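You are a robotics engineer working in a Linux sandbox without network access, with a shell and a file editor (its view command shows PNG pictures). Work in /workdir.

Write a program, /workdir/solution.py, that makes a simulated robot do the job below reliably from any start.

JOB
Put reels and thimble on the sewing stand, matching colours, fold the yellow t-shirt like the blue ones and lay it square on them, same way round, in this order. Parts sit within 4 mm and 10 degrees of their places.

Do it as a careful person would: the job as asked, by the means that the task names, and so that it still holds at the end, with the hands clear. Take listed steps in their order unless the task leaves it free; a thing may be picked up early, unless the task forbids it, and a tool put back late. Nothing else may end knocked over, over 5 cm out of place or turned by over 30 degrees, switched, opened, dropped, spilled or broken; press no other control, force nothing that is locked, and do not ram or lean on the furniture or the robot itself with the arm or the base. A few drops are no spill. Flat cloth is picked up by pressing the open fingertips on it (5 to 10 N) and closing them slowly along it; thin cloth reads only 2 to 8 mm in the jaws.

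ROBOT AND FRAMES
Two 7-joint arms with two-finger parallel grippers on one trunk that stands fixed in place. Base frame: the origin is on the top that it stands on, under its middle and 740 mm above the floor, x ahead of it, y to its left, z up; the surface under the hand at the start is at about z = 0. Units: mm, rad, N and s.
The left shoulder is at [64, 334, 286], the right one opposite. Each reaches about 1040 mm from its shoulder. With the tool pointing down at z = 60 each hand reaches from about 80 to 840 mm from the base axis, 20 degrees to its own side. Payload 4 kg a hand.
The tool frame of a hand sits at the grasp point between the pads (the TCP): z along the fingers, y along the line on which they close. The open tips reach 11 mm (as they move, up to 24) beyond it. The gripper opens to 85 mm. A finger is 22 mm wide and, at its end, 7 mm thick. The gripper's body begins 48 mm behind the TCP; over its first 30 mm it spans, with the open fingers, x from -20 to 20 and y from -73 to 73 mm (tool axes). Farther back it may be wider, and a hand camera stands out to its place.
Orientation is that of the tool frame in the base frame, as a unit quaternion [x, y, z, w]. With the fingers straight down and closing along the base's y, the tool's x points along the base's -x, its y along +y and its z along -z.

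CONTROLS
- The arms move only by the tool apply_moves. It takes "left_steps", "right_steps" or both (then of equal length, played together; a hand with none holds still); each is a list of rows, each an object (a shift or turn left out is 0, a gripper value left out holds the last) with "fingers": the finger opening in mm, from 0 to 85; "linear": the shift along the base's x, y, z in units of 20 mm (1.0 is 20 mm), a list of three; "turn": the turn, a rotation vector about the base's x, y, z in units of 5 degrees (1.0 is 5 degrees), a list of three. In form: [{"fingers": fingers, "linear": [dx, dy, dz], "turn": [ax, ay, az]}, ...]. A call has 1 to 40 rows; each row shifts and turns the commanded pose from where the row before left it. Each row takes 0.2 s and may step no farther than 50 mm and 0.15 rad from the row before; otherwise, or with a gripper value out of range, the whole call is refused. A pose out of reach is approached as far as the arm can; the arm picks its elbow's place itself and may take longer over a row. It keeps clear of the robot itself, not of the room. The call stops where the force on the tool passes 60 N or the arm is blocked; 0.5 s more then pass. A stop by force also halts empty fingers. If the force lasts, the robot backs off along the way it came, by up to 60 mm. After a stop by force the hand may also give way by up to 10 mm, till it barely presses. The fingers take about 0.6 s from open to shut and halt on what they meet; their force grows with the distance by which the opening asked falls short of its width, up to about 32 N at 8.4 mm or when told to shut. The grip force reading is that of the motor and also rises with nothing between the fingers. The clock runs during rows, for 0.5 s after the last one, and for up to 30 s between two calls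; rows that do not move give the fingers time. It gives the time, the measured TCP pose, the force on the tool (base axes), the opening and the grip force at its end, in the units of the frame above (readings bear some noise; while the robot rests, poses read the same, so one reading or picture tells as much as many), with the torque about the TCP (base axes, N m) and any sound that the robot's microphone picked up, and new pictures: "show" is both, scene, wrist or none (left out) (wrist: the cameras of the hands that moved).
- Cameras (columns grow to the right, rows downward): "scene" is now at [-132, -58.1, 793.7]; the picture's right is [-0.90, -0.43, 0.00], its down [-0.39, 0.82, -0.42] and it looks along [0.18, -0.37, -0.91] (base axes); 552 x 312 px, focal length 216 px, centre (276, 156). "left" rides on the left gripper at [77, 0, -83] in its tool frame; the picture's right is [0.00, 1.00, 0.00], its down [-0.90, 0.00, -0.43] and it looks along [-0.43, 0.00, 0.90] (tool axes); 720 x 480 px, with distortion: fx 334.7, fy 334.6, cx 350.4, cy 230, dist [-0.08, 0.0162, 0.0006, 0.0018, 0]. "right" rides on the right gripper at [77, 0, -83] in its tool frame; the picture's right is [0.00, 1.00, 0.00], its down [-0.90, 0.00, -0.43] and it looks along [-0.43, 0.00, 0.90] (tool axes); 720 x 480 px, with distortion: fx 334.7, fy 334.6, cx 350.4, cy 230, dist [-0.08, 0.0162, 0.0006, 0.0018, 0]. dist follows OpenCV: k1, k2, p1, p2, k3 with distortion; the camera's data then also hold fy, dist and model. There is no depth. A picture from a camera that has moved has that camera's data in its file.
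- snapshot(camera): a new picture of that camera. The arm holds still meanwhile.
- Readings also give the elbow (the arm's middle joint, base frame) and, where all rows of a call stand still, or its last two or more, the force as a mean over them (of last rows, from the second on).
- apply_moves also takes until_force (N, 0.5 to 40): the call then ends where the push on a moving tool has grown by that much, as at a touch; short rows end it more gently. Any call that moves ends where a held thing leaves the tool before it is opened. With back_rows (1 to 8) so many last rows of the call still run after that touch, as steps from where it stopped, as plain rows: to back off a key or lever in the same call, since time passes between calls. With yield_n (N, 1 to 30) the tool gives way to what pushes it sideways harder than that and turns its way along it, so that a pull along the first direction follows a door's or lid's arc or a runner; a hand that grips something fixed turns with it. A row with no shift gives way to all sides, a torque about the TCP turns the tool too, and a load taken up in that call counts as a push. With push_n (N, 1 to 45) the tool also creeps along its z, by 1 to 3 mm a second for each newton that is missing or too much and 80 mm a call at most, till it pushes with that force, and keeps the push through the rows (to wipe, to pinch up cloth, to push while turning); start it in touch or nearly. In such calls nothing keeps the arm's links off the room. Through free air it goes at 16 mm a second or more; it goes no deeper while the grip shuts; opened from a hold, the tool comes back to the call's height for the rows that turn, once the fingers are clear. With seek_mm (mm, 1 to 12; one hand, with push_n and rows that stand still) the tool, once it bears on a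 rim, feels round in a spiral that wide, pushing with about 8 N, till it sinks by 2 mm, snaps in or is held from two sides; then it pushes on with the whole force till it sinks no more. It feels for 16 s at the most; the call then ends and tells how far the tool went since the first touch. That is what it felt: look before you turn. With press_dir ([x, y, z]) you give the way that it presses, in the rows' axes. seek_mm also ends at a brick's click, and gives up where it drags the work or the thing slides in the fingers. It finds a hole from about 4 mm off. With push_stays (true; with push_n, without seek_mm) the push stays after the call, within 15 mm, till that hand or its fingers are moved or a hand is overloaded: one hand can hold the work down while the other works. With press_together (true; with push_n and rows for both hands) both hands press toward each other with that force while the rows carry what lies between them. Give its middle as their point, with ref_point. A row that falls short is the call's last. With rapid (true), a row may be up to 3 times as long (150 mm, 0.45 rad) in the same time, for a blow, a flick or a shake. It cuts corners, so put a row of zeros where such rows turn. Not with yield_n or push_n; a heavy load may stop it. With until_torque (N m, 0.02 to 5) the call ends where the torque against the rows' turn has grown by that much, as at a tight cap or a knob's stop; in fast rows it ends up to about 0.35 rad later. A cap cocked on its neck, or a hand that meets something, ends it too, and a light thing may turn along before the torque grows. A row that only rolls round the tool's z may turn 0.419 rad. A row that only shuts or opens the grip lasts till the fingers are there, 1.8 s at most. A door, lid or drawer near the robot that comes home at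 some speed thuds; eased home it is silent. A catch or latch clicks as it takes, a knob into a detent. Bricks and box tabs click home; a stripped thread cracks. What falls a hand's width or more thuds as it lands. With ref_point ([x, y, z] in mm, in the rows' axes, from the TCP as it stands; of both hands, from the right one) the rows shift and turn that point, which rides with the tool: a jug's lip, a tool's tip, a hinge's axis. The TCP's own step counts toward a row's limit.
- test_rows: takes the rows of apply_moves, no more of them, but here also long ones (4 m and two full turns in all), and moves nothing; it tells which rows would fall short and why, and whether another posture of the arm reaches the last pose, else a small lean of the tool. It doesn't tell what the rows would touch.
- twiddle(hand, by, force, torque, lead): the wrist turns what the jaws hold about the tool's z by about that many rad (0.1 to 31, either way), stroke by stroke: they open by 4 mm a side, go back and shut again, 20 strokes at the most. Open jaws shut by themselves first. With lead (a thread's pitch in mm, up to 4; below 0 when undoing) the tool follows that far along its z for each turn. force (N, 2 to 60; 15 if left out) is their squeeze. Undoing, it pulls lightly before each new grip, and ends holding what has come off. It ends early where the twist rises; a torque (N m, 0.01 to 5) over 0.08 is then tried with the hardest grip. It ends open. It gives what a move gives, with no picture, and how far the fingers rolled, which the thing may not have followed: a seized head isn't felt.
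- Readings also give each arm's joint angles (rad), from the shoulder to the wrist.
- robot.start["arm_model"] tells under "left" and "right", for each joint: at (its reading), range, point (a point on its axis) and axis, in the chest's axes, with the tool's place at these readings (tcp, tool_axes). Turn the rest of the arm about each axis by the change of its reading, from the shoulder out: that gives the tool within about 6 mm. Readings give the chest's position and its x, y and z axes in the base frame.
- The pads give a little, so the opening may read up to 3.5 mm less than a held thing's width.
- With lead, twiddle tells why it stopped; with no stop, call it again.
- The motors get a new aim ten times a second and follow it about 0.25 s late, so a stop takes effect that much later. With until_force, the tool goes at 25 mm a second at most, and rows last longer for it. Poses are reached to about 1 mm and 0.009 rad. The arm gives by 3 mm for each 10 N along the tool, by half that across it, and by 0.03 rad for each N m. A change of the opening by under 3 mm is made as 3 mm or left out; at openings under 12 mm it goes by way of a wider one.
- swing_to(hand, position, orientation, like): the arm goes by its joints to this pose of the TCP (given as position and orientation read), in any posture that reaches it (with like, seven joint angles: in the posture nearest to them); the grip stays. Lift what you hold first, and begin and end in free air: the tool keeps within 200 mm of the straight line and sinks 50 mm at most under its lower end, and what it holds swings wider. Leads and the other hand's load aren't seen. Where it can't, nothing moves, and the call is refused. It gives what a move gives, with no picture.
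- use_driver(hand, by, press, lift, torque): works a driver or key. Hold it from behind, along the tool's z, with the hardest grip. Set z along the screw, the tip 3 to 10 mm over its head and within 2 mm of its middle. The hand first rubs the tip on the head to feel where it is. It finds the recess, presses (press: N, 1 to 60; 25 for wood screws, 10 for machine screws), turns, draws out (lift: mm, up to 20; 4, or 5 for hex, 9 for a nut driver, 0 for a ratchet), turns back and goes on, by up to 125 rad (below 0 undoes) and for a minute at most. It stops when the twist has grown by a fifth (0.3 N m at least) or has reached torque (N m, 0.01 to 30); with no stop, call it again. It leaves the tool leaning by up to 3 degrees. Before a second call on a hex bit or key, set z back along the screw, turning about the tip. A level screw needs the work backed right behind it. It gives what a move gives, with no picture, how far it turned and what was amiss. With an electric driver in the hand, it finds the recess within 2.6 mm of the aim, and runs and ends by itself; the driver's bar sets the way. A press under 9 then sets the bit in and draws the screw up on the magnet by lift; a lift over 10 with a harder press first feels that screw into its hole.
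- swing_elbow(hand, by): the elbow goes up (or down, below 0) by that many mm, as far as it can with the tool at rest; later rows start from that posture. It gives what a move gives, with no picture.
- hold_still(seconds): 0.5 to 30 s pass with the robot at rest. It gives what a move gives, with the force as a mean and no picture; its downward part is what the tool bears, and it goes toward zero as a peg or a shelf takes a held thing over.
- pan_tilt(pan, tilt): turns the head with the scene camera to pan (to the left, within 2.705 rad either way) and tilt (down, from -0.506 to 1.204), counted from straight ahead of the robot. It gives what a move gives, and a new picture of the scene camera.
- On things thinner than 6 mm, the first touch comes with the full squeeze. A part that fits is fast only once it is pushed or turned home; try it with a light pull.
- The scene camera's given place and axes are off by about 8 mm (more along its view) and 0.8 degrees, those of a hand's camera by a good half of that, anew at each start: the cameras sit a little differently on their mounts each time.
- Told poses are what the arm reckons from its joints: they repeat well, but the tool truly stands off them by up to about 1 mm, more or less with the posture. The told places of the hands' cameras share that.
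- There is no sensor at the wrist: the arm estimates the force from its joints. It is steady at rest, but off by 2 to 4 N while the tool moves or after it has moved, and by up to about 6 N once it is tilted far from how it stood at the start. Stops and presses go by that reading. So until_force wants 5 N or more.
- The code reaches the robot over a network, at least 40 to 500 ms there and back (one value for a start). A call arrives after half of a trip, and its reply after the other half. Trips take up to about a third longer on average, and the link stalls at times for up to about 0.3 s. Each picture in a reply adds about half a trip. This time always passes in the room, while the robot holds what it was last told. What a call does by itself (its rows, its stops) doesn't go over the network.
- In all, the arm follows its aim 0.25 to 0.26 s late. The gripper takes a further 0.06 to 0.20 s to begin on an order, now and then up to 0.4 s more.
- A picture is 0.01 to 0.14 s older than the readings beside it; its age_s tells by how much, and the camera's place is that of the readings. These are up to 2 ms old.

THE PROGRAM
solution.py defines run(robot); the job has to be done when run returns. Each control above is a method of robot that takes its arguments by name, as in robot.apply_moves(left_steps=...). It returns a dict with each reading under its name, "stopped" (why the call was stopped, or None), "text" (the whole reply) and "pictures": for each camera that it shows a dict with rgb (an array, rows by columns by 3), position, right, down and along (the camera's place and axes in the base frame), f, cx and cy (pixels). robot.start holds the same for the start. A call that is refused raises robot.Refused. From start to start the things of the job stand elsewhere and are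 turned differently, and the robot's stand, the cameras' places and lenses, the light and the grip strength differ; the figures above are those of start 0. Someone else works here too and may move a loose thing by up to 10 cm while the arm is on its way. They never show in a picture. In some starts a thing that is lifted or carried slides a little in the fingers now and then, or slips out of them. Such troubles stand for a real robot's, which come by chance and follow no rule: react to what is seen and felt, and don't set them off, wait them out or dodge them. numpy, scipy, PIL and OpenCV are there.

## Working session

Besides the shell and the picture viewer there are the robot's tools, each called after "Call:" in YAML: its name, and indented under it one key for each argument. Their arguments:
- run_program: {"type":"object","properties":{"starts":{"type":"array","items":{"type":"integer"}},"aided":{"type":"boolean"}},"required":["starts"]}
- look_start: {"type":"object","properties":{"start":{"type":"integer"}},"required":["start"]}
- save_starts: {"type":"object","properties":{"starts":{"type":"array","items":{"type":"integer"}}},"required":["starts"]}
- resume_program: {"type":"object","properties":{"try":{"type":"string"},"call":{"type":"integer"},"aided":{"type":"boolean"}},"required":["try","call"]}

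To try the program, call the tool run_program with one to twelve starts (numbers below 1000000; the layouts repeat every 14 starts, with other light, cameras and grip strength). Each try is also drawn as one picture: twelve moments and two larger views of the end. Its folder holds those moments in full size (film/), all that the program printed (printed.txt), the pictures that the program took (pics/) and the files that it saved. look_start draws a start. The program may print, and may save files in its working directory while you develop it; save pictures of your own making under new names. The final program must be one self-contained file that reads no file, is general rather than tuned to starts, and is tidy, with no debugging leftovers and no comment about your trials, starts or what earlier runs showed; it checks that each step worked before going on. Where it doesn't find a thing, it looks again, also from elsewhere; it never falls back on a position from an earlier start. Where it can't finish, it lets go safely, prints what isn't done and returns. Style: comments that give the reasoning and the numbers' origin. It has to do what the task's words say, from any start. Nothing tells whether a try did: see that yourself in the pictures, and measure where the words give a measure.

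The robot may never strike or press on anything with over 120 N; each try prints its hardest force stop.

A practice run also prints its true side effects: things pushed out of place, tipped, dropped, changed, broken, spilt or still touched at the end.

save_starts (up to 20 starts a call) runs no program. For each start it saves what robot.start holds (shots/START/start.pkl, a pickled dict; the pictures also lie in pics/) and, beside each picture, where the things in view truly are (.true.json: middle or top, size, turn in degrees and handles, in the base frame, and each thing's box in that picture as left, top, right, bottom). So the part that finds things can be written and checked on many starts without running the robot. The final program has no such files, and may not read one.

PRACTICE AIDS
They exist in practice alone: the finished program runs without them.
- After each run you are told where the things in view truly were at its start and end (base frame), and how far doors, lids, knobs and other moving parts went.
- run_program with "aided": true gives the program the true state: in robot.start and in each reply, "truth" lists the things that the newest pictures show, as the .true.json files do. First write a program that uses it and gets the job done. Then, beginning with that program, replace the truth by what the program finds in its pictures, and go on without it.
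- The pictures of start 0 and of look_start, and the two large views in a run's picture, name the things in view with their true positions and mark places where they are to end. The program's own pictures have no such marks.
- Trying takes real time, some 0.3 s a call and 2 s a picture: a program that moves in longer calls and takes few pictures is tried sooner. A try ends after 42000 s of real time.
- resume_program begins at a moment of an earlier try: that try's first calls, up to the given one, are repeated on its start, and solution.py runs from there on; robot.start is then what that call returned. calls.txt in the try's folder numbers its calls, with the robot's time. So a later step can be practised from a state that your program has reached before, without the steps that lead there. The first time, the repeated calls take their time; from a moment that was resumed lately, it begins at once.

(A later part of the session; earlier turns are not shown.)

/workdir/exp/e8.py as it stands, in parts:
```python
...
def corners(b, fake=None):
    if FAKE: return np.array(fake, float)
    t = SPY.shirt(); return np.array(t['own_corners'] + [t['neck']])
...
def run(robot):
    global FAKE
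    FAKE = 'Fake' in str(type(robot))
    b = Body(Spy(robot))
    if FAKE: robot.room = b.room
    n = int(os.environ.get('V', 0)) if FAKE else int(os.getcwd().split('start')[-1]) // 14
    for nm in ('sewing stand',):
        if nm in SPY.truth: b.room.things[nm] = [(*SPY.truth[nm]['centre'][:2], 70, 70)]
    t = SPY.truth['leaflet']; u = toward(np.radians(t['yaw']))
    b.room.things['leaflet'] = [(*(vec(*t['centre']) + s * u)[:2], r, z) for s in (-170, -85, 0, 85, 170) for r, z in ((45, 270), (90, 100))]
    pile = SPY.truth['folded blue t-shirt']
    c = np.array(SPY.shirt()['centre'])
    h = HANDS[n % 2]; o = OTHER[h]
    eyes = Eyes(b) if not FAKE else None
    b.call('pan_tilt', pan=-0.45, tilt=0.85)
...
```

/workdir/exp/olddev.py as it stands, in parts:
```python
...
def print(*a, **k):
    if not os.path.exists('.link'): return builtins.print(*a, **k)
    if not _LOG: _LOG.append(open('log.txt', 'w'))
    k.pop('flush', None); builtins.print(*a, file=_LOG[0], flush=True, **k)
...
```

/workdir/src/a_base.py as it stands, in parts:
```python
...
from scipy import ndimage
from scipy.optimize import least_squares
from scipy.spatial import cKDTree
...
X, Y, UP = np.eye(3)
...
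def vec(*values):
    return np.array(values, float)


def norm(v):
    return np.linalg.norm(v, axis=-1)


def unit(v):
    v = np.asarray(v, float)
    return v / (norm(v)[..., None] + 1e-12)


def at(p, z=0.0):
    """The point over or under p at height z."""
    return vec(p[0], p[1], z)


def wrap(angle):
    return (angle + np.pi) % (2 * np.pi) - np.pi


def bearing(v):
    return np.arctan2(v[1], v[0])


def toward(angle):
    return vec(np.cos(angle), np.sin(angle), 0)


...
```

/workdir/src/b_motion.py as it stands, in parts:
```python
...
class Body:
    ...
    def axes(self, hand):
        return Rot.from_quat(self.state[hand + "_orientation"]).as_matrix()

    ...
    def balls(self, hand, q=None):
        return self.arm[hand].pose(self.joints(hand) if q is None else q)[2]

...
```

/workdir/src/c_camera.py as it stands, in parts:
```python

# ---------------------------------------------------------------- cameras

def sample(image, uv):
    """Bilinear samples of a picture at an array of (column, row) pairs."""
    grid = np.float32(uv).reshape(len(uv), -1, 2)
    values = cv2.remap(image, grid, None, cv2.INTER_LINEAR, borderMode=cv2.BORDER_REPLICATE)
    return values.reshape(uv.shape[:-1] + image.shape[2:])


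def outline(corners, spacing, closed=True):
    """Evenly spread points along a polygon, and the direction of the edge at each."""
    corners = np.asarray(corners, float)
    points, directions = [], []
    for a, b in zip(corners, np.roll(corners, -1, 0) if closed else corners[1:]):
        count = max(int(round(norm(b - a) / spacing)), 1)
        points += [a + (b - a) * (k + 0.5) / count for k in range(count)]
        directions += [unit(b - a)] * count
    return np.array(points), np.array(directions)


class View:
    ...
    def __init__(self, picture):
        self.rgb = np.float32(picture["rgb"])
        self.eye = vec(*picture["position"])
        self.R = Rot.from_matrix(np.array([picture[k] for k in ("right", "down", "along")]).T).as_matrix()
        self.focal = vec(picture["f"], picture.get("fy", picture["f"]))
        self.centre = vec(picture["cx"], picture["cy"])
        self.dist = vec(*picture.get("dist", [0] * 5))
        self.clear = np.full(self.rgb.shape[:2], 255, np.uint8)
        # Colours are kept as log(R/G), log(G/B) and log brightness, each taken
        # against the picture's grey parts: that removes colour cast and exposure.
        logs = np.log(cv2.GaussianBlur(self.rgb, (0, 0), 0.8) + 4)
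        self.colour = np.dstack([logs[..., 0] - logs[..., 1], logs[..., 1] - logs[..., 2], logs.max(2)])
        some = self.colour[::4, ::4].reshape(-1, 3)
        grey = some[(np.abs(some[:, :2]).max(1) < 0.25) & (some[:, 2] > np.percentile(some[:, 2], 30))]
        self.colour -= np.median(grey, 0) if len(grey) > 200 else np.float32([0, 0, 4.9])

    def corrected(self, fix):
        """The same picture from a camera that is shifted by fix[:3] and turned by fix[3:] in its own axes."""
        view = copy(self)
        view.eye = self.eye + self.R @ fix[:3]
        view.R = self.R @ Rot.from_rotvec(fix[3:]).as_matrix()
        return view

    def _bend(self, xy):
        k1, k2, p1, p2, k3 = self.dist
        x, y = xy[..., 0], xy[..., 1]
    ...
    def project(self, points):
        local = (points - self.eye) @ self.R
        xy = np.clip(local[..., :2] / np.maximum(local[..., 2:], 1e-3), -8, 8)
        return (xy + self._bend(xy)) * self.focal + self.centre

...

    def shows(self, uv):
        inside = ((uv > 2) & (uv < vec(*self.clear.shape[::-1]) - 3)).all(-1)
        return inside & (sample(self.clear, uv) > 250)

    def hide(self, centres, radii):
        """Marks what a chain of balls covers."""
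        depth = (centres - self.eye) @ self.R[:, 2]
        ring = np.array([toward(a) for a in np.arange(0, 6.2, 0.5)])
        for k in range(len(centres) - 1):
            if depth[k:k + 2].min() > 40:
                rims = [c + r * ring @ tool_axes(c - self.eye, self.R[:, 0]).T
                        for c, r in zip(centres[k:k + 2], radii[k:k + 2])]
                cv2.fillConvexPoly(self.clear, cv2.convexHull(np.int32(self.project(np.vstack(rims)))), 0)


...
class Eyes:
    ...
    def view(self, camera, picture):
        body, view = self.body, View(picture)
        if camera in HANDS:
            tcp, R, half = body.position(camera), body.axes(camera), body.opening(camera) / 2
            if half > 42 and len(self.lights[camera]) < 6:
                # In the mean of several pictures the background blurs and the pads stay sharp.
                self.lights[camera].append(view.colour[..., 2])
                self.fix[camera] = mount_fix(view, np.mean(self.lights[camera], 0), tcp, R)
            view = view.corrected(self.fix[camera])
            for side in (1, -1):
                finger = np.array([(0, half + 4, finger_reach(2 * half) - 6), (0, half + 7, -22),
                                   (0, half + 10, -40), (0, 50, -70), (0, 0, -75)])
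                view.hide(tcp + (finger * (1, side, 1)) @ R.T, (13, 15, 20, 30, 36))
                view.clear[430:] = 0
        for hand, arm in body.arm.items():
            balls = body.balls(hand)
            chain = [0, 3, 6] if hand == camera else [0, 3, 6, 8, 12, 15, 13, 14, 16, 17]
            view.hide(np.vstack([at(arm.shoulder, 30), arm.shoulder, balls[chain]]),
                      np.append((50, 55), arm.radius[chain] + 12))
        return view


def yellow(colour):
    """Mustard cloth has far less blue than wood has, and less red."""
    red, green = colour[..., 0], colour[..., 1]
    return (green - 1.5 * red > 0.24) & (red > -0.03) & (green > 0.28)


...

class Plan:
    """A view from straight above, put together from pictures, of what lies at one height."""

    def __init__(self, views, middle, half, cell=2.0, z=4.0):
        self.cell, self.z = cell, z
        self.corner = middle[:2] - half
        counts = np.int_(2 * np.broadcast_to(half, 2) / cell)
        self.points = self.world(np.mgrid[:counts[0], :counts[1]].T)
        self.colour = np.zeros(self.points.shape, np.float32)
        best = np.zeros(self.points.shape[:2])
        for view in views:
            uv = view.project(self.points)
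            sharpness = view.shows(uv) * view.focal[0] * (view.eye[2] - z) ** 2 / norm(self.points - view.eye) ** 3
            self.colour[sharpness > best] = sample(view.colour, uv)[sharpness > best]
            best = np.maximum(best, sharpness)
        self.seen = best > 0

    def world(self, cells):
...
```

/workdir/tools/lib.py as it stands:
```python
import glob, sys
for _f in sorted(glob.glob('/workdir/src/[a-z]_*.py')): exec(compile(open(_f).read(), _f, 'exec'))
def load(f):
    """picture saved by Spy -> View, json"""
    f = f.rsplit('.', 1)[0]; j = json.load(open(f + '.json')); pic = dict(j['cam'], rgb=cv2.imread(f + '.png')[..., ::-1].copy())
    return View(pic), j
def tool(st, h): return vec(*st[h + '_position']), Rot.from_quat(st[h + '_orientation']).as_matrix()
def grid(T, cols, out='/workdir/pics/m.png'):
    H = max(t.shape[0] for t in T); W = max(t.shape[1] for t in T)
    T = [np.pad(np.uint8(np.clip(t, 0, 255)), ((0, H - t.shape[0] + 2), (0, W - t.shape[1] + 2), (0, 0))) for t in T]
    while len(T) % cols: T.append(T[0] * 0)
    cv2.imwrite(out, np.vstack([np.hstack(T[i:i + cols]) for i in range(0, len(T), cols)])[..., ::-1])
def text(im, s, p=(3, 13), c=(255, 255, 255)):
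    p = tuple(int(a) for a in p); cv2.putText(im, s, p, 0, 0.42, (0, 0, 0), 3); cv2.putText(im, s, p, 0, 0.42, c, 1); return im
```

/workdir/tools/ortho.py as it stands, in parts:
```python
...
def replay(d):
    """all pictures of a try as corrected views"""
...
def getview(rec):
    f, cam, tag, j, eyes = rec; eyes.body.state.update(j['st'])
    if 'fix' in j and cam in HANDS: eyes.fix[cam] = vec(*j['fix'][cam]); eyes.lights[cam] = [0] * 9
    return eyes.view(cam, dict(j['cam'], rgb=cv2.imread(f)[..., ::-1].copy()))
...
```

View /workdir/pics/m.png

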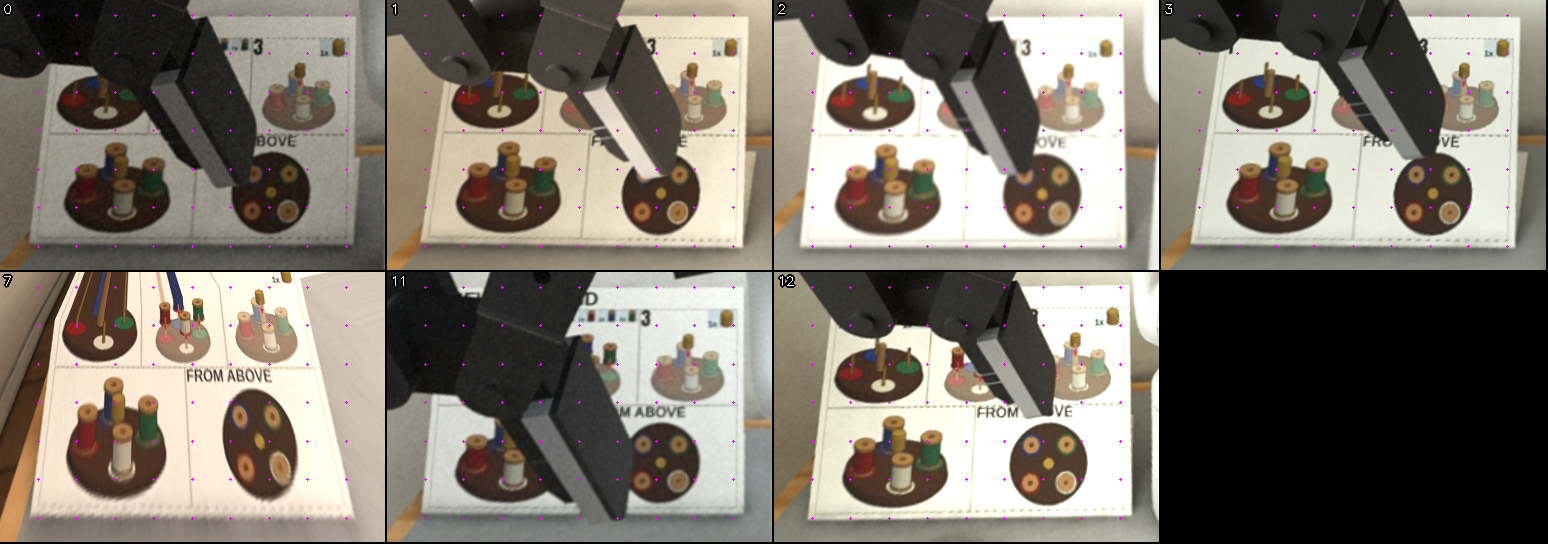

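```bash
cd /workdir; python3 - <<'EOF'
s=open('src/c_camera.py').read()
s=s.replace('''# ---------------------------------------------------------------- cameras

''','''# ---------------------------------------------------------------- cameras

# What a pixel shows, as bits so that a test can allow several; 0 is a hidden pixel.
GREY, DARK, WOOD, BROWN, RED, GREEN, BLUE, YELLOW = (1 << k for k in range(8))
ANY = 255


def kinds(colour):
    """Sorts colours by limits that lie midway between those of the things of the job."""
    red, green, light = np.moveaxis(colour, -1, 0)
    woody = (red > 0.09) & (red + green > 0.24)
    yellow = (green - 1.5 * red > 0.24) & (red > -0.05) & (green > 0.3)  # cloth and brass: less red than wood
    return np.uint8(np.select(
        [green < -0.22, red - green > 0.3, yellow, (red < -0.12) & (green > 0.02),
         woody & (light > -0.25), woody, light < -0.6],
        [BLUE, RED, YELLOW, GREEN, WOOD, BROWN, DARK], GREY))


''')
s=s.replace("        self.clear = np.full(self.rgb.shape[:2], 255, np.uint8)\n","")
s=s.replace("np.float32([0, 0, 4.9])\n","np.float32([0, 0, 4.9])\n        self.kinds = np.pad(kinds(self.colour)[3:-3, 3:-3], 3)\n")
a=s.index('    def shows('); b=s.index('    def hide(')
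s=s[:a]+'''    def shows(self, uv):
        """The kind of each pixel."""
        height, width = self.kinds.shape
        return self.kinds[np.clip(np.int32(uv[..., 1] + 0.5), 0, height - 1),
                          np.clip(np.int32(uv[..., 0] + 0.5), 0, width - 1)]

    def cover(self, corners):
        """Hides what lies behind a convex thing."""
        ahead = corners[(corners - self.eye) @ self.R[:, 2] > 5]
        if len(ahead) > 2:
            cv2.fillConvexPoly(self.kinds, cv2.convexHull(np.int32(self.project(ahead))), 0)

'''+s[b:]
s=s.replace('"""Marks what a chain of balls covers."""','"""Hides what lies behind a chain of balls."""')
s=s.replace("cv2.fillConvexPoly(self.clear, cv2.convexHull(np.int32(self.project(np.vstack(rims)))), 0)","self.cover(np.vstack(rims))")
s=s.replace("                view.clear[430:] = 0\n","            view.kinds[430:] = 0\n")
s=s.replace("        return view\n\n\ndef yellow","        view.hide(np.array([(25, 0, 40), (20, 0, 110), (0, 0, 200), (0, 0, 450), (0, 0, 650)]), (62, 58, 34, 34, 34))\n        return view\n\n\ndef yellow")
a=s.index('def yellow('); b=s.index('class Plan')
s=s[:a]+s[b:]
s=s.replace("sharpness = view.shows(uv) * view.focal[0] * (view.eye[2] - z) ** 2 / norm(self.points - view.eye) ** 3","sharpness = view.focal[0] * (view.eye[2] - z) ** 2 / norm(self.points - view.eye) ** 3\n            sharpness *= view.shows(uv) > 0")
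s=s.replace("        self.seen = best > 0\n","        self.kinds = kinds(self.colour) * (best > 0)\n")
open('src/c_camera.py','w').write(s)
s=open('src/a_base.py').read()
s+='''

def ring(radius, z=0.0, count=12):
    angles = np.arange(count) * 2 * np.pi / count
    return np.stack([radius * np.cos(angles), radius * np.sin(angles), np.full(count, z, float)], 1)


def combinations(*ranges):
    """One row for each way to take a value from every range."""
    return np.stack(np.meshgrid(*ranges, indexing="ij"), -1).reshape(-1, len(ranges)).astype(float)


def placed(points, poses):
    """The points of a thing that stands at (x, y, yaw); for many poses, one set for each."""
    points, poses = np.asarray(points, float), np.asarray(poses, float)
    x, y, yaw = (poses[..., k].reshape(poses.shape[:-1] + (1,) * (points.ndim - 1)) for k in range(3))
    u, v, w = np.moveaxis(points, -1, 0)
    return np.stack([x + u * np.cos(yaw) - v * np.sin(yaw), y + u * np.sin(yaw) + v * np.cos(yaw), w + 0 * x], -1)


def climb(score, start, spans, rounds=4):
    """The best of ever finer grids about `start`, and its score."""
    steps = combinations(*[(0, -0.5, 0.5, -1, 1) if span else (0,) for span in spans]) * spans
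    for k in range(rounds):
        trials = start + steps * 0.45 ** k
        values = score(trials)
        start = trials[values.argmax()]
    return start, values.max()
'''
s=s.replace("from scipy.optimize import least_squares","from scipy.optimize import least_squares, linear_sum_assignment")
open('src/a_base.py','w').write(s)
EOF
cat > src/d_find.py <<'EOF'


# ---------------------------------------------------------------- finding things

def share(views, points, allowed):
    """Which share of each set of points has an allowed kind, over the pictures that show them."""
    hits = seen = 0
    for view in views:
        kind = view.shows(view.project(points))
        hits, seen = hits + (kind & allowed > 0), seen + (kind > 0)
    return ((hits + 0.004) / (seen + 0.01)).mean(-1)  # a hidden point counts 0.4


def edge_strength(view, curves):
    """Mean contrast across the edges of each trial; `curves` is trials by edges by points by 3."""
    uv = view.project(curves)
    across = unit(np.gradient(uv, axis=-2))[..., ::-1] * (-1.2, 1.2)
    step = norm(sample(view.colour, uv + across) - sample(view.colour, uv - across))
    return np.where(view.shows(uv), step / (step + 0.4), 0.15).mean((-1, -2))


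def peaks(poses, scores, least, apart):
    """The best poses that score enough and lie apart."""
    found = []
    for k in np.argsort(-scores)[:np.count_nonzero(scores > least)]:
        if all(norm(poses[k, :2] - pose[:2]) > apart for pose in found):
            found.append(poses[k])
    return found


def nearest_views(views, point, count=1):
    """The pictures that show most of a spot's surroundings, from nearest."""
    return sorted(views, key=lambda v: norm(v.eye - point) / v.focal[0] / share([v], point + ring(20), ANY) ** 3)[:count]


class Table:
    """The grey top inside its wooden rim, and how far the room is open beyond it."""

    RIM = 25.0

    def __init__(self, views):
        plan = Plan(views, vec(60, 0), 1400, cell=7.0, z=0.0)
        middle = len(plan.kinds) // 2
        woody = ndimage.binary_dilation(plan.kinds & (WOOD | BROWN))
        self.edges, self.walls = np.zeros((2, 2)), np.zeros((2, 2))
        for axis, (wood, seen) in enumerate(((woody, plan.kinds > 0), (woody.T, plan.kinds.T > 0))):
            band = slice(middle - 50, middle + 50) if axis == 0 else slice(middle - 20, middle + 45)
            lines = (wood & seen)[band].sum(0) / (seen[band].sum(0) + 1)
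            for end, way in enumerate((-1, 1)):
                outward = lines[middle::way]
                edge = np.argmax(outward >= min(0.5, outward.max()))
                # Where the floorboards show beyond the rim, no wall can be nearer.
                floor = np.argmin(np.append(ndimage.maximum_filter1d(outward[edge:], 3) > 0.35, False))
                self.edges[end, axis] = plan.points[middle, middle, axis] + way * (edge + 0.5) * plan.cell
                self.walls[end, axis] = self.edges[end, axis] + way * max(floor * plan.cell, 2 * self.RIM)

    def inside(self, points):
        """How far within the rim points are."""
        return np.minimum(points[..., :2] - self.edges[0], self.edges[1] - points[..., :2]).min(-1)

    def spots(self, spacing, yaws=(0,), near=None, radius=160):
        """Poses to try: all over the top, or about a point."""
        low, high = self.edges + vec(-self.RIM, self.RIM)[:, None]
        if near is not None:
            low, high = np.maximum(low, near[:2] - radius), np.minimum(high, near[:2] + radius)
        return combinations(*(np.arange(a, b, spacing) for a, b in zip(low, high)), yaws)


def on_leaflet(*spots):
    """The leaflet is an A3 sheet that leans back by 27 degrees; spots count from the middle of its foot."""
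    return np.array([(along, 0.45 * up, 0.89 * up) for along, up in spots])


LEAFLET_PICTURES = on_leaflet((-135, 50), (-98, 30), (-60, 50), (65, 68), (100, 35), (135, 68), (-160, 172), (-110, 172))
LEAFLET_PAPER = on_leaflet((-185, 40), (-175, 110), (-15, 30), (20, 30), (0, 110), (175, 30), (180, 110),
                           (-175, 235), (-67, 225), (68, 225), (100, 283))
LEAFLET_BULK = np.vstack([on_leaflet((-215, 0), (215, 0), (-215, 305), (215, 305)), [(-215, 195, 0), (215, 195, 0)]])


def find_leaflet(views, table):
    def score(poses):
        return (share(views, placed(LEAFLET_PICTURES, poses), BROWN | DARK | RED | GREEN)
                * share(views, placed(LEAFLET_PAPER, poses), GREY))

    poses = table.spots(28, np.arange(0, 6.28, 0.2))
    fits = [climb(score, pose, (30, 30, 0.2)) for pose in poses[np.argsort(-score(poses))[:8]]]
    pose, value = max(fits, key=lambda fit: fit[1])
    return pose, value


THREADS = {"red": RED, "green": GREEN, "blue": BLUE, "white": GREY}
DECK, PIN_TOP, POST_TOP = 12.0, 48.0, 62.0          # heights on the stand
STAND_RADIUS, SEAT_RADIUS = 65.0, 18.0
SEATS = ring(44.0, DECK, 4)
STAND_EDGES = np.concatenate([SEATS[:, None] + ring(SEAT_RADIUS, 0, 24), ring(STAND_RADIUS, DECK, 48).reshape(2, 24, 3)])

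Stand = namedtuple("Stand", "middle seats")


def find_stand(views, table, near=None):
    """The stand's middle and its seats by colour, or None."""
    deck = np.vstack([ring(20, DECK, 8), ring(59, DECK, 16)])
    poses = table.spots(7, near=near)
    scores = (share(views, placed(deck, poses), BROWN | WOOD)
              - share(views, placed(ring(82, 6, 16), poses), BROWN | WOOD))
    if scores.max() < 0.35:
        return None
    pose = poses[scores.argmax()]
    view, = nearest_views(views, at(pose))
    poses = pose + combinations(np.arange(-12, 13, 3), np.arange(-12, 13, 3), np.arange(0, 1.57, 0.07))
    inside, around = ((SEATS[:, None] + ring(SEAT_RADIUS + d)).reshape(-1, 3) for d in (-2.5, 2.5))
    scores = share([view], placed(around, poses), BROWN | WOOD) - share([view], placed(inside, poses), BROWN | WOOD)
    pose, strength = climb(lambda p: edge_strength(view, placed(STAND_EDGES, p)), poses[scores.argmax()], (2.5, 2.5, 0.05))
    seats = placed(SEATS, pose)
    fits = np.array([share([view], seats[:, None] + ring(SEAT_RADIUS - 2.5, 0, 24), k) for k in THREADS.values()])
    order = linear_sum_assignment(-fits)[1]
    if np.sort(fits[range(4), order])[1] < 0.45:  # three colours seen settle the fourth
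        return None
    return Stand(at(pose, DECK), dict(zip(THREADS, seats[order])))
EOF
cat > /tmp/c.py <<'EOF'
__name__='x'; exec(open('/workdir/tools/ortho.py').read())
def truths(s):
    th={}
    for c in ('scene','left','right'):
        for t in json.load(open(f'/workdir/shots/{s%14}/pics/000_{c}.true.json'))['things']: th[t['name']]=t
    return th
G=[]
for s in (0,1,2,3,4,5,7,8,10,11,12,13):
    A=replay(f'/workdir/runs/011_start{s}'); R=[r for r in A if r[1]!='scene']
    [getview(r) for r in R]; V=[getview(r) for r in R]; H=[getview(r) for r in A if r[1]=='scene']
    tr=dict(truths(s),**R[-1][3]['truth'])
    t=time.time(); t0=Table(H[1:4]); tb=Table(H[1:4]+V); t1=time.time()
    L,val=find_leaflet(V,tb); t2=time.time()
    for v in V: v.cover(placed(LEAFLET_BULK,L))
    S=find_stand(V,tb); t3=time.time()
    l=tr.get('leaflet'); st=tr['sewing stand']
    print(s,np.int_(t0.edges.T.ravel()),np.int_(tb.edges.T.ravel()),np.int_((tb.walls-tb.edges).T.ravel()),'L',round(val,2),np.int_(placed(vec(0,96,133),L)-(l['centre'] if l else 0))[:2],round(np.degrees(wrap(L[2]-(np.radians(l['yaw']) if l else 0)))),'S',S and ((S.middle-st['centre'])[:2],round(np.degrees(wrap(bearing(S.seats['green']-S.middle)-np.radians(st['yaw']+45))),1).item()),np.diff([t,t1,t2,t3]))
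EOF
python3 /tmp/c.py
```

```text
0 [-223  462 -815  423] [-223  462 -822  416] [ -84 1001 -147  385] L 0.89 [-3  7] 4 S (array([-0.2,  1.8]), 0.3) [0.2 0.4 0.3]
1 [-181  518 -864  374] [-181  511 -871  367] [-70 952 -77 385] L 0.91 [115  22] -156 S (array([-0.6, -1.3]), -0.2) [0.1 0.3 0.3]
2 [-181  511 -864  374] [-181  518 -871  367] [-70 945 -98 385] L 0.94 [13  4] -1 S (array([-0.7,  1.2]), 0.6) [0.1 0.2 0.2]
3 [-181  525 -885  381] [-181  511 -871  374] [-70 952 -63 378] L 0.89 [6 8] -3 S (array([-0.2,  1.1]), -0.6) [0.2 0.4 0.4]
4 [-188  518 -871  374] [-188  511 -864  367] [-70 952 -91 378] L 0.85 [ -22 -612] 79 S (array([ 0.5, -0.7]), 0.1) [0.2 0.4 0.3]
5 [-335  364 -423  822] [-335  364 -423  822] [ -63 1071  -70  378] L 0.99 [-218 -186] 80 S (array([ 0.9, -1.9]), 0.2) [0.1 0.3 0.3]
7 [ -69  644 -430  829] [ -69  630 -423  822] [-1281    70  -378   147] L 0.88 [ 0 -3] -1 S (array([-3.1, -1.7]), -0.3) [0.1 0.3 0.2]
8 [-286  413 -689  374] [-286  413 -871  367] [ -63 1050  -91  378] L 0.82 [-166 -593] 92 S (array([ 3.6, -1.4]), -0.5) [0.1 0.3 0.2]
10 [-349  364 -416  822] [-349  364 -416  815] [ -50 1085  -77  378] L 0.99 [-233 -149] 92 S (array([-7.6, -0.4]), -0.3) [0.1 0.3 0.3]
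11 [-335  364 -563  423] [-335  364 -822  416] [ -63 1099 -154  378] L 0.78 [152   6] -173 S None [0.1 0.3 0.2]
12 [-174  504 -850  374] [-174  511 -871  367] [ -84  952 -105  378] L 0.99 [ 8 10] 1 S (array([ 0.1, -2.6]), 0.4) [0.1 0.3 0.2]
13 [-181  518 -871  381] [-181  511 -871  367] [-77 952 -84 378] L 0.83 [ -86 -648] 92 S (array([-0.8, -2. ]), 0.5) [0.1 0.3 0.2]
```

```bash
cd /workdir; python3 - <<'EOF'
s=open('src/d_find.py').read()
a=s.index("        for axis, (wood, seen) in"); b=s.index("    def inside(")
s=s[:a]+'''        band = slice(middle - 50, middle + 50)  # the robot's own width is sure to be on the top
        for axis, (wood, seen) in enumerate(((woody, plan.kinds > 0), (woody.T, plan.kinds.T > 0))):
            lines, ends = (wood & seen)[band].sum(0) / (seen[band].sum(0) + 1), []
            for end, way in enumerate((-1, 1)):
                outward = lines[middle::way]
                edge = np.argmax(outward >= min(0.65, outward.max()))
                # Where the floorboards show well beyond the rim, no wall can be nearer.
                floor = plan.cell * np.argmin(np.append(ndimage.maximum_filter1d(outward[edge:], 3) > 0.35, False))
                self.edges[end, axis] = plan.points[middle, middle, axis] + way * (edge + 0.5) * plan.cell
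                self.walls[end, axis] = self.edges[end, axis] + way * (floor if floor > 130 else 2 * self.RIM)
                ends.append(middle + way * edge)
            band = slice(*ends)
        self.middle = at(self.edges.mean(0))

'''+s[b:]
s=s.replace('''    poses = table.spots(28, np.arange(0, 6.28, 0.2))
''','''    poses = table.spots(28, np.arange(0, 6.28, 0.2))
    facing = norm(placed(-Y, poses) - table.middle) < norm(placed(Y, poses) - table.middle)
    poses = poses[facing]
''')
s+='''

REEL_RADIUS, REEL_HEIGHT, THREAD_RADIUS, HOLE_RADIUS = 14.0, 38.0, 12.0, 3.5
THIMBLE_RADIUS, THIMBLE_HEIGHT = 10.0, 23.0

# A reel, named by its colour, or the thimble; the thimble's axis points to its dome.
Part = namedtuple("Part", "name centre axis")


def facing(view, centres, axes):
    """For each pose of a round part: the direction to its front as the camera sees it, to its side, and its axis."""
    side = unit(np.cross(axes, view.eye - centres))
    return np.stack([np.cross(side, axes), side, axes + 0 * side], -2)


def part_edges(view, name, centres, axes):
    """The edges that a part shows in each of several poses."""
    look = unit(view.eye - centres[0]) @ axes[0]
    half = np.array([toward(a) for a in np.linspace(-1.45, 1.45, 14)])
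    if name == "thimble":
        dome = np.outer(half[:, 0], (-look, 0, np.sqrt(1 - look ** 2))) + np.outer(half[:, 1], Y)
        top, foot = THIMBLE_HEIGHT / 2 - 9.5, -THIMBLE_HEIGHT / 2
        edges = [9.5 * dome + top * UP, THIMBLE_RADIUS * half + foot * UP]
        edges += [np.linspace((0, s * THIMBLE_RADIUS, foot), (0, s * 9.5, top), 14) for s in (1, -1)]
    else:
        end = np.sign(look) * REEL_HEIGHT / 2 * UP
        edges = [s * r * half + end for s in (1, -1) for r in (REEL_RADIUS, HOLE_RADIUS)] + [REEL_RADIUS * half - end]
        edges += [s * THREAD_RADIUS * Y + np.linspace(-0.5 * end, 0.2 * end, 14) for s in (1, -1)]
    return centres[:, None, None] + np.array(edges) @ facing(view, centres, axes)[:, None]


def thread_colour(view, part):
    """The colour on the part of a reel's thread that its flange leaves in sight, or None."""
    front = np.array([THREAD_RADIUS * toward(a) + z * UP for a in (-0.5, 0, 0.5) for z in (-11, -7, -3, 1)])
    axis = part.axis * np.sign(part.axis @ (view.eye - part.centre))
    points = part.centre + front @ facing(view, part.centre, axis)
    shares = {name: share([view], points, kind | DARK * (kind == GREY)) for name, kind in THREADS.items()}
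    name = max(shares, key=shares.get)
    return name if shares[name] > 0.6 else None


def upright_parts(views, table, near=None):
    """The reels and the thimble that stand on the top."""
    poses, found = table.spots(4, near=near), []
    for name, kind, z, inner, outer, height in (("reel", WOOD | BROWN, REEL_HEIGHT, 9, 20, REEL_HEIGHT),
                                                ("thimble", YELLOW, 12, 5, 24, THIMBLE_HEIGHT)):
        likely = poses[share(views, placed([(inner, 0, z)], poses), kind) > 0.45]
        scores = (share(views, placed(ring(inner, z), likely), kind)
                  - 1.5 * share(views, placed(ring(outer, z, 16), likely), kind))
        for pose in peaks(likely, scores, 0.45, 24):
            view, = nearest_views(views, at(pose, z))
            centre, strength = climb(lambda c: edge_strength(view, part_edges(view, name, c, UP[None])),
                                     at(pose, height / 2), (4, 4, 0))
            part = Part(name, centre, UP)
            found.append((part._replace(name=thread_colour(view, part) or name) if name == "reel" else part, strength))
    return found
'''
open('src/d_find.py','w').write(s)
s=open('/tmp/c.py').read()
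s=s.replace("    print(s,np","    F=upright_parts(V,tb); C={n:vec(*t['centre']) for n,t in tr.items() if 'reel' in n or 'thimble' in n}\n    for p,g in F:\n        n=min(C,key=lambda n:norm(C[n]-p.centre)); print(f'{p.name}/{n[:3]} {norm(C[n]-p.centre):.0f} {g:.2f}',end='; ')\n    print(round(time.time()-t3,1))\n    if s in (1,8,11): print(s,np")
open('/tmp/c.py','w').write(s)
EOF
python3 /tmp/c.py
```

```text
white/gre 0 0.53; white/blu 1 0.53; red/red 1 0.51; white/whi 1 0.47; white/red 601 0.29; white/red 377 0.22; thimble/bra 2 0.57; thimble/red 309 0.41; 0.2
blue/blu 4 0.52; reel/red 1 0.49; reel/whi 2 0.48; green/gre 3 0.44; white/gre 743 0.29; thimble/bra 3 0.49; thimble/blu 438 0.52; 0.1
1 [-188  518 -864  374] [-188  518 -871  374] [-50 945 -50 378] L 0.87 [-76 167] 19 S (array([-0.6, -1.3]), -0.2) [0.1 0.1 0.2]
white/blu 3 0.45; green/gre 4 0.47; white/whi 4 0.40; red/red 1 0.46; white/gre 759 0.22; thimble/bra 2 0.50; 0.1
reel/red 2 0.49; reel/whi 2 0.49; white/gre 2 0.52; blue/blu 3 0.52; thimble/bra 1 0.58; 0.1
blue/blu 1 0.56; white/whi 0 0.50; white/gre 1 0.54; red/red 0 0.54; thimble/bra 2 0.56; 0.1
white/blu 3 0.50; green/gre 3 0.49; red/red 3 0.51; white/whi 4 0.50; thimble/bra 3 0.57; thimble/bra 303 0.37; 0.1
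reel/blu 8 0.22; red/red 5 0.52; green/gre 3 0.53; white/whi 3 0.50; white/bra 129 0.16; white/gre 510 0.14; thimble/bra 5 0.55; 0.2
green/gre 3 0.54; blue/blu 3 0.53; white/whi 3 0.48; reel/red 4 0.49; reel/blu 983 0.26; thimble/bra 3 0.55; 0.1
8 [-286  413 -857  374] [-286  413 -871  367] [ -50 1050  -50  378] L 0.82 [-166 -593] 92 S (array([ 3.6, -1.4]), -0.5) [0.1 0.1 0.2]
blue/blu 3 0.48; green/gre 2 0.56; white/whi 3 0.50; red/red 3 0.53; white/whi 371 0.23; white/blu 544 0.19; thimble/bra 5 0.57; 0.1
white/blu 3 0.51; green/gre 2 0.56; white/whi 3 0.49; red/red 3 0.50; white/whi 752 0.20; thimble/bra 3 0.56; thimble/whi 384 0.44; 0.2
11 [-342  371 -822  423] [-342  371 -822  416] [ -50 1092 -154  378] L 0.75 [9 4] 0 S (array([1.5, 0.6]), 0.1) [0.1 0.1 0.2]
reel/red 6 0.49; blue/blu 2 0.56; white/whi 7 0.50; white/gre 5 0.52; reel/blu 567 0.27; white/whi 754 0.31; white/bra 900 0.26; thimble/bra 9 0.54; 0.2
white/whi 2 0.48; white/gre 1 0.51; reel/red 1 0.46; blue/blu 1 0.45; white/whi 664 0.30; thimble/bra 3 0.54; thimble/whi 256 0.38; 0.2
```

```bash
cd /workdir; python3 - <<'EOF'
s=open('src/d_find.py').read()
s=s.replace('''    def score(poses):
        return (share(views, placed(LEAFLET_PICTURES, poses), BROWN | DARK | RED | GREEN)
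                * share(views, placed(LEAFLET_PAPER, poses), GREY))
''','''    """Where the leaflet stands, from its dark pictures on blank paper, or None."""
    def score(poses):
        return (share(views, placed(LEAFLET_PICTURES, poses), BROWN | DARK | RED | GREEN)
                * share(views, placed(LEAFLET_PAPER, poses), GREY)
                * (table.inside(placed(LEAFLET_BULK, poses)).min(-1) > -60))
''').replace("    return pose, value\n","    return pose if value > 0.5 else None\n")
a=s.index("def thread_colour"); 
s=s[:a]+'''def thread_colour(view, part):
    """The colour of a reel's thread, or None where the flange hides too much of it."""
    look = part.axis @ unit(view.eye - part.centre)
    front = np.array([THREAD_RADIUS * toward(a) + z * UP for a in (-0.5, 0, 0.5) for z in (-9, -5, -1, 3)])
    points = part.centre + front @ facing(view, part.centre, np.sign(look) * part.axis)
    shares = {name: share([view], points, kind | DARK * (kind == GREY)) for name, kind in THREADS.items()}
    shares["white"] -= 0.35  # shade and blur make any thread look greyer than it is
    name = max(shares, key=shares.get)
    return name if shares[name] > 0.4 and abs(look) < 0.94 else None


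def upright_parts(views, table, near=None):
    """The reels and the thimble that stand on the top."""
    poses, found = table.spots(4, near=near), []
    for name, kind, z, inner, outer, height in (("reel", WOOD | BROWN, REEL_HEIGHT, 9, 20, REEL_HEIGHT),
                                                ("thimble", YELLOW, 12, 5, 24, THIMBLE_HEIGHT)):
        likely = poses[share(views, placed([(inner, 0, z)], poses), kind) > 0.45]
        scores = (share(views, placed(ring(inner, z), likely), kind)
                  - 1.3 * share(views, placed(ring(outer, z, 16), likely), kind | WOOD))
        for pose in peaks(likely, scores, 0.45, 24):
            view, = nearest_views(views, at(pose, z))
            centre, strength = climb(lambda c: edge_strength(view, part_edges(view, name, c, UP[None])),
                                     at(pose, height / 2), (5, 5, 0))
            part = Part(name, centre, UP)
            if strength > 0.34:
                found.append(part._replace(name=thread_colour(view, part) or name) if name == "reel" else part)
    return found
'''
open('src/d_find.py','w').write(s)
s=open('/tmp/c.py').read()
s=s.replace("for p,g in F","for p in F").replace(" {g:.2f}","").replace("L,val=find_leaflet(V,tb)","L=find_leaflet(V+H[1:4],tb); val=0").replace("if s in (1,8,11): print(s,np.int_(t0.edges.T.ravel()),np.int_(tb.edges.T.ravel()),np.int_((tb.walls-tb.edges).T.ravel()),","print(s,").replace("print(round(time.time()-t3,1))","pass").replace(",'S',S and ((S.middle-st['centre'])[:2],round(np.degrees(wrap(bearing(S.seats['green']-S.middle)-np.radians(st['yaw']+45))),1).item()),np.diff([t,t1,t2,t3])",",S is not None")
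open('/tmp/c.py','w').write(s)
EOF
python3 /tmp/c.py
```

```text
reel/gre 0; reel/blu 1; red/red 1; white/whi 1; thimble/bra 2; thimble/red 310; 0 L 0 [0 8] -1 True
blue/blu 4; reel/red 1; reel/whi 2; green/gre 3; thimble/bra 3; 1 L 0 [ 9 14] -1 True
reel/blu 3; green/gre 4; white/whi 4; red/red 1; thimble/bra 1; 2 L 0 [ 5 10] -1 True
reel/red 2; reel/whi 2; reel/gre 2; blue/blu 3; thimble/bra 1; thimble/bra 235; thimble/bra 74; 3 L 0 [-3 -1] -3 True
blue/blu 1; white/whi 0; reel/gre 2; reel/red 0; thimble/bra 2; thimble/red 305; 4 L 0 [ -47 -628] 80 True
reel/blu 3; green/gre 3; red/red 3; reel/whi 4; thimble/bra 3; thimble/bra 303; 5 L 0 [-220 -177] 82 True
red/red 5; green/gre 3; white/whi 4; thimble/bra 5; 7 L 0 [ 0 -6] -1 True
green/gre 3; blue/blu 4; white/whi 3; reel/red 4; thimble/bra 3; 8 L 0 [-175 -587] 88 True
green/gre 2; blue/blu 3; white/whi 3; red/red 3; blue/whi 248; thimble/bra 5; thimble/blu 330; thimble/blu 135; 10 L 0 [-224 -156] 93 True
reel/blu 3; green/gre 2; reel/whi 3; red/red 3; thimble/bra 3; thimble/whi 385; 11 L 0 [6 7] -1 True
reel/red 6; blue/blu 2; white/whi 7; reel/gre 5; thimble/bra 9; thimble/bra 304; 12 L 0 [ 3 16] -2 True
reel/whi 2; white/gre 1; reel/red 1; blue/blu 1; thimble/bra 3; thimble/whi 266; 13 L 0 [ -95 -646] 85 True
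```

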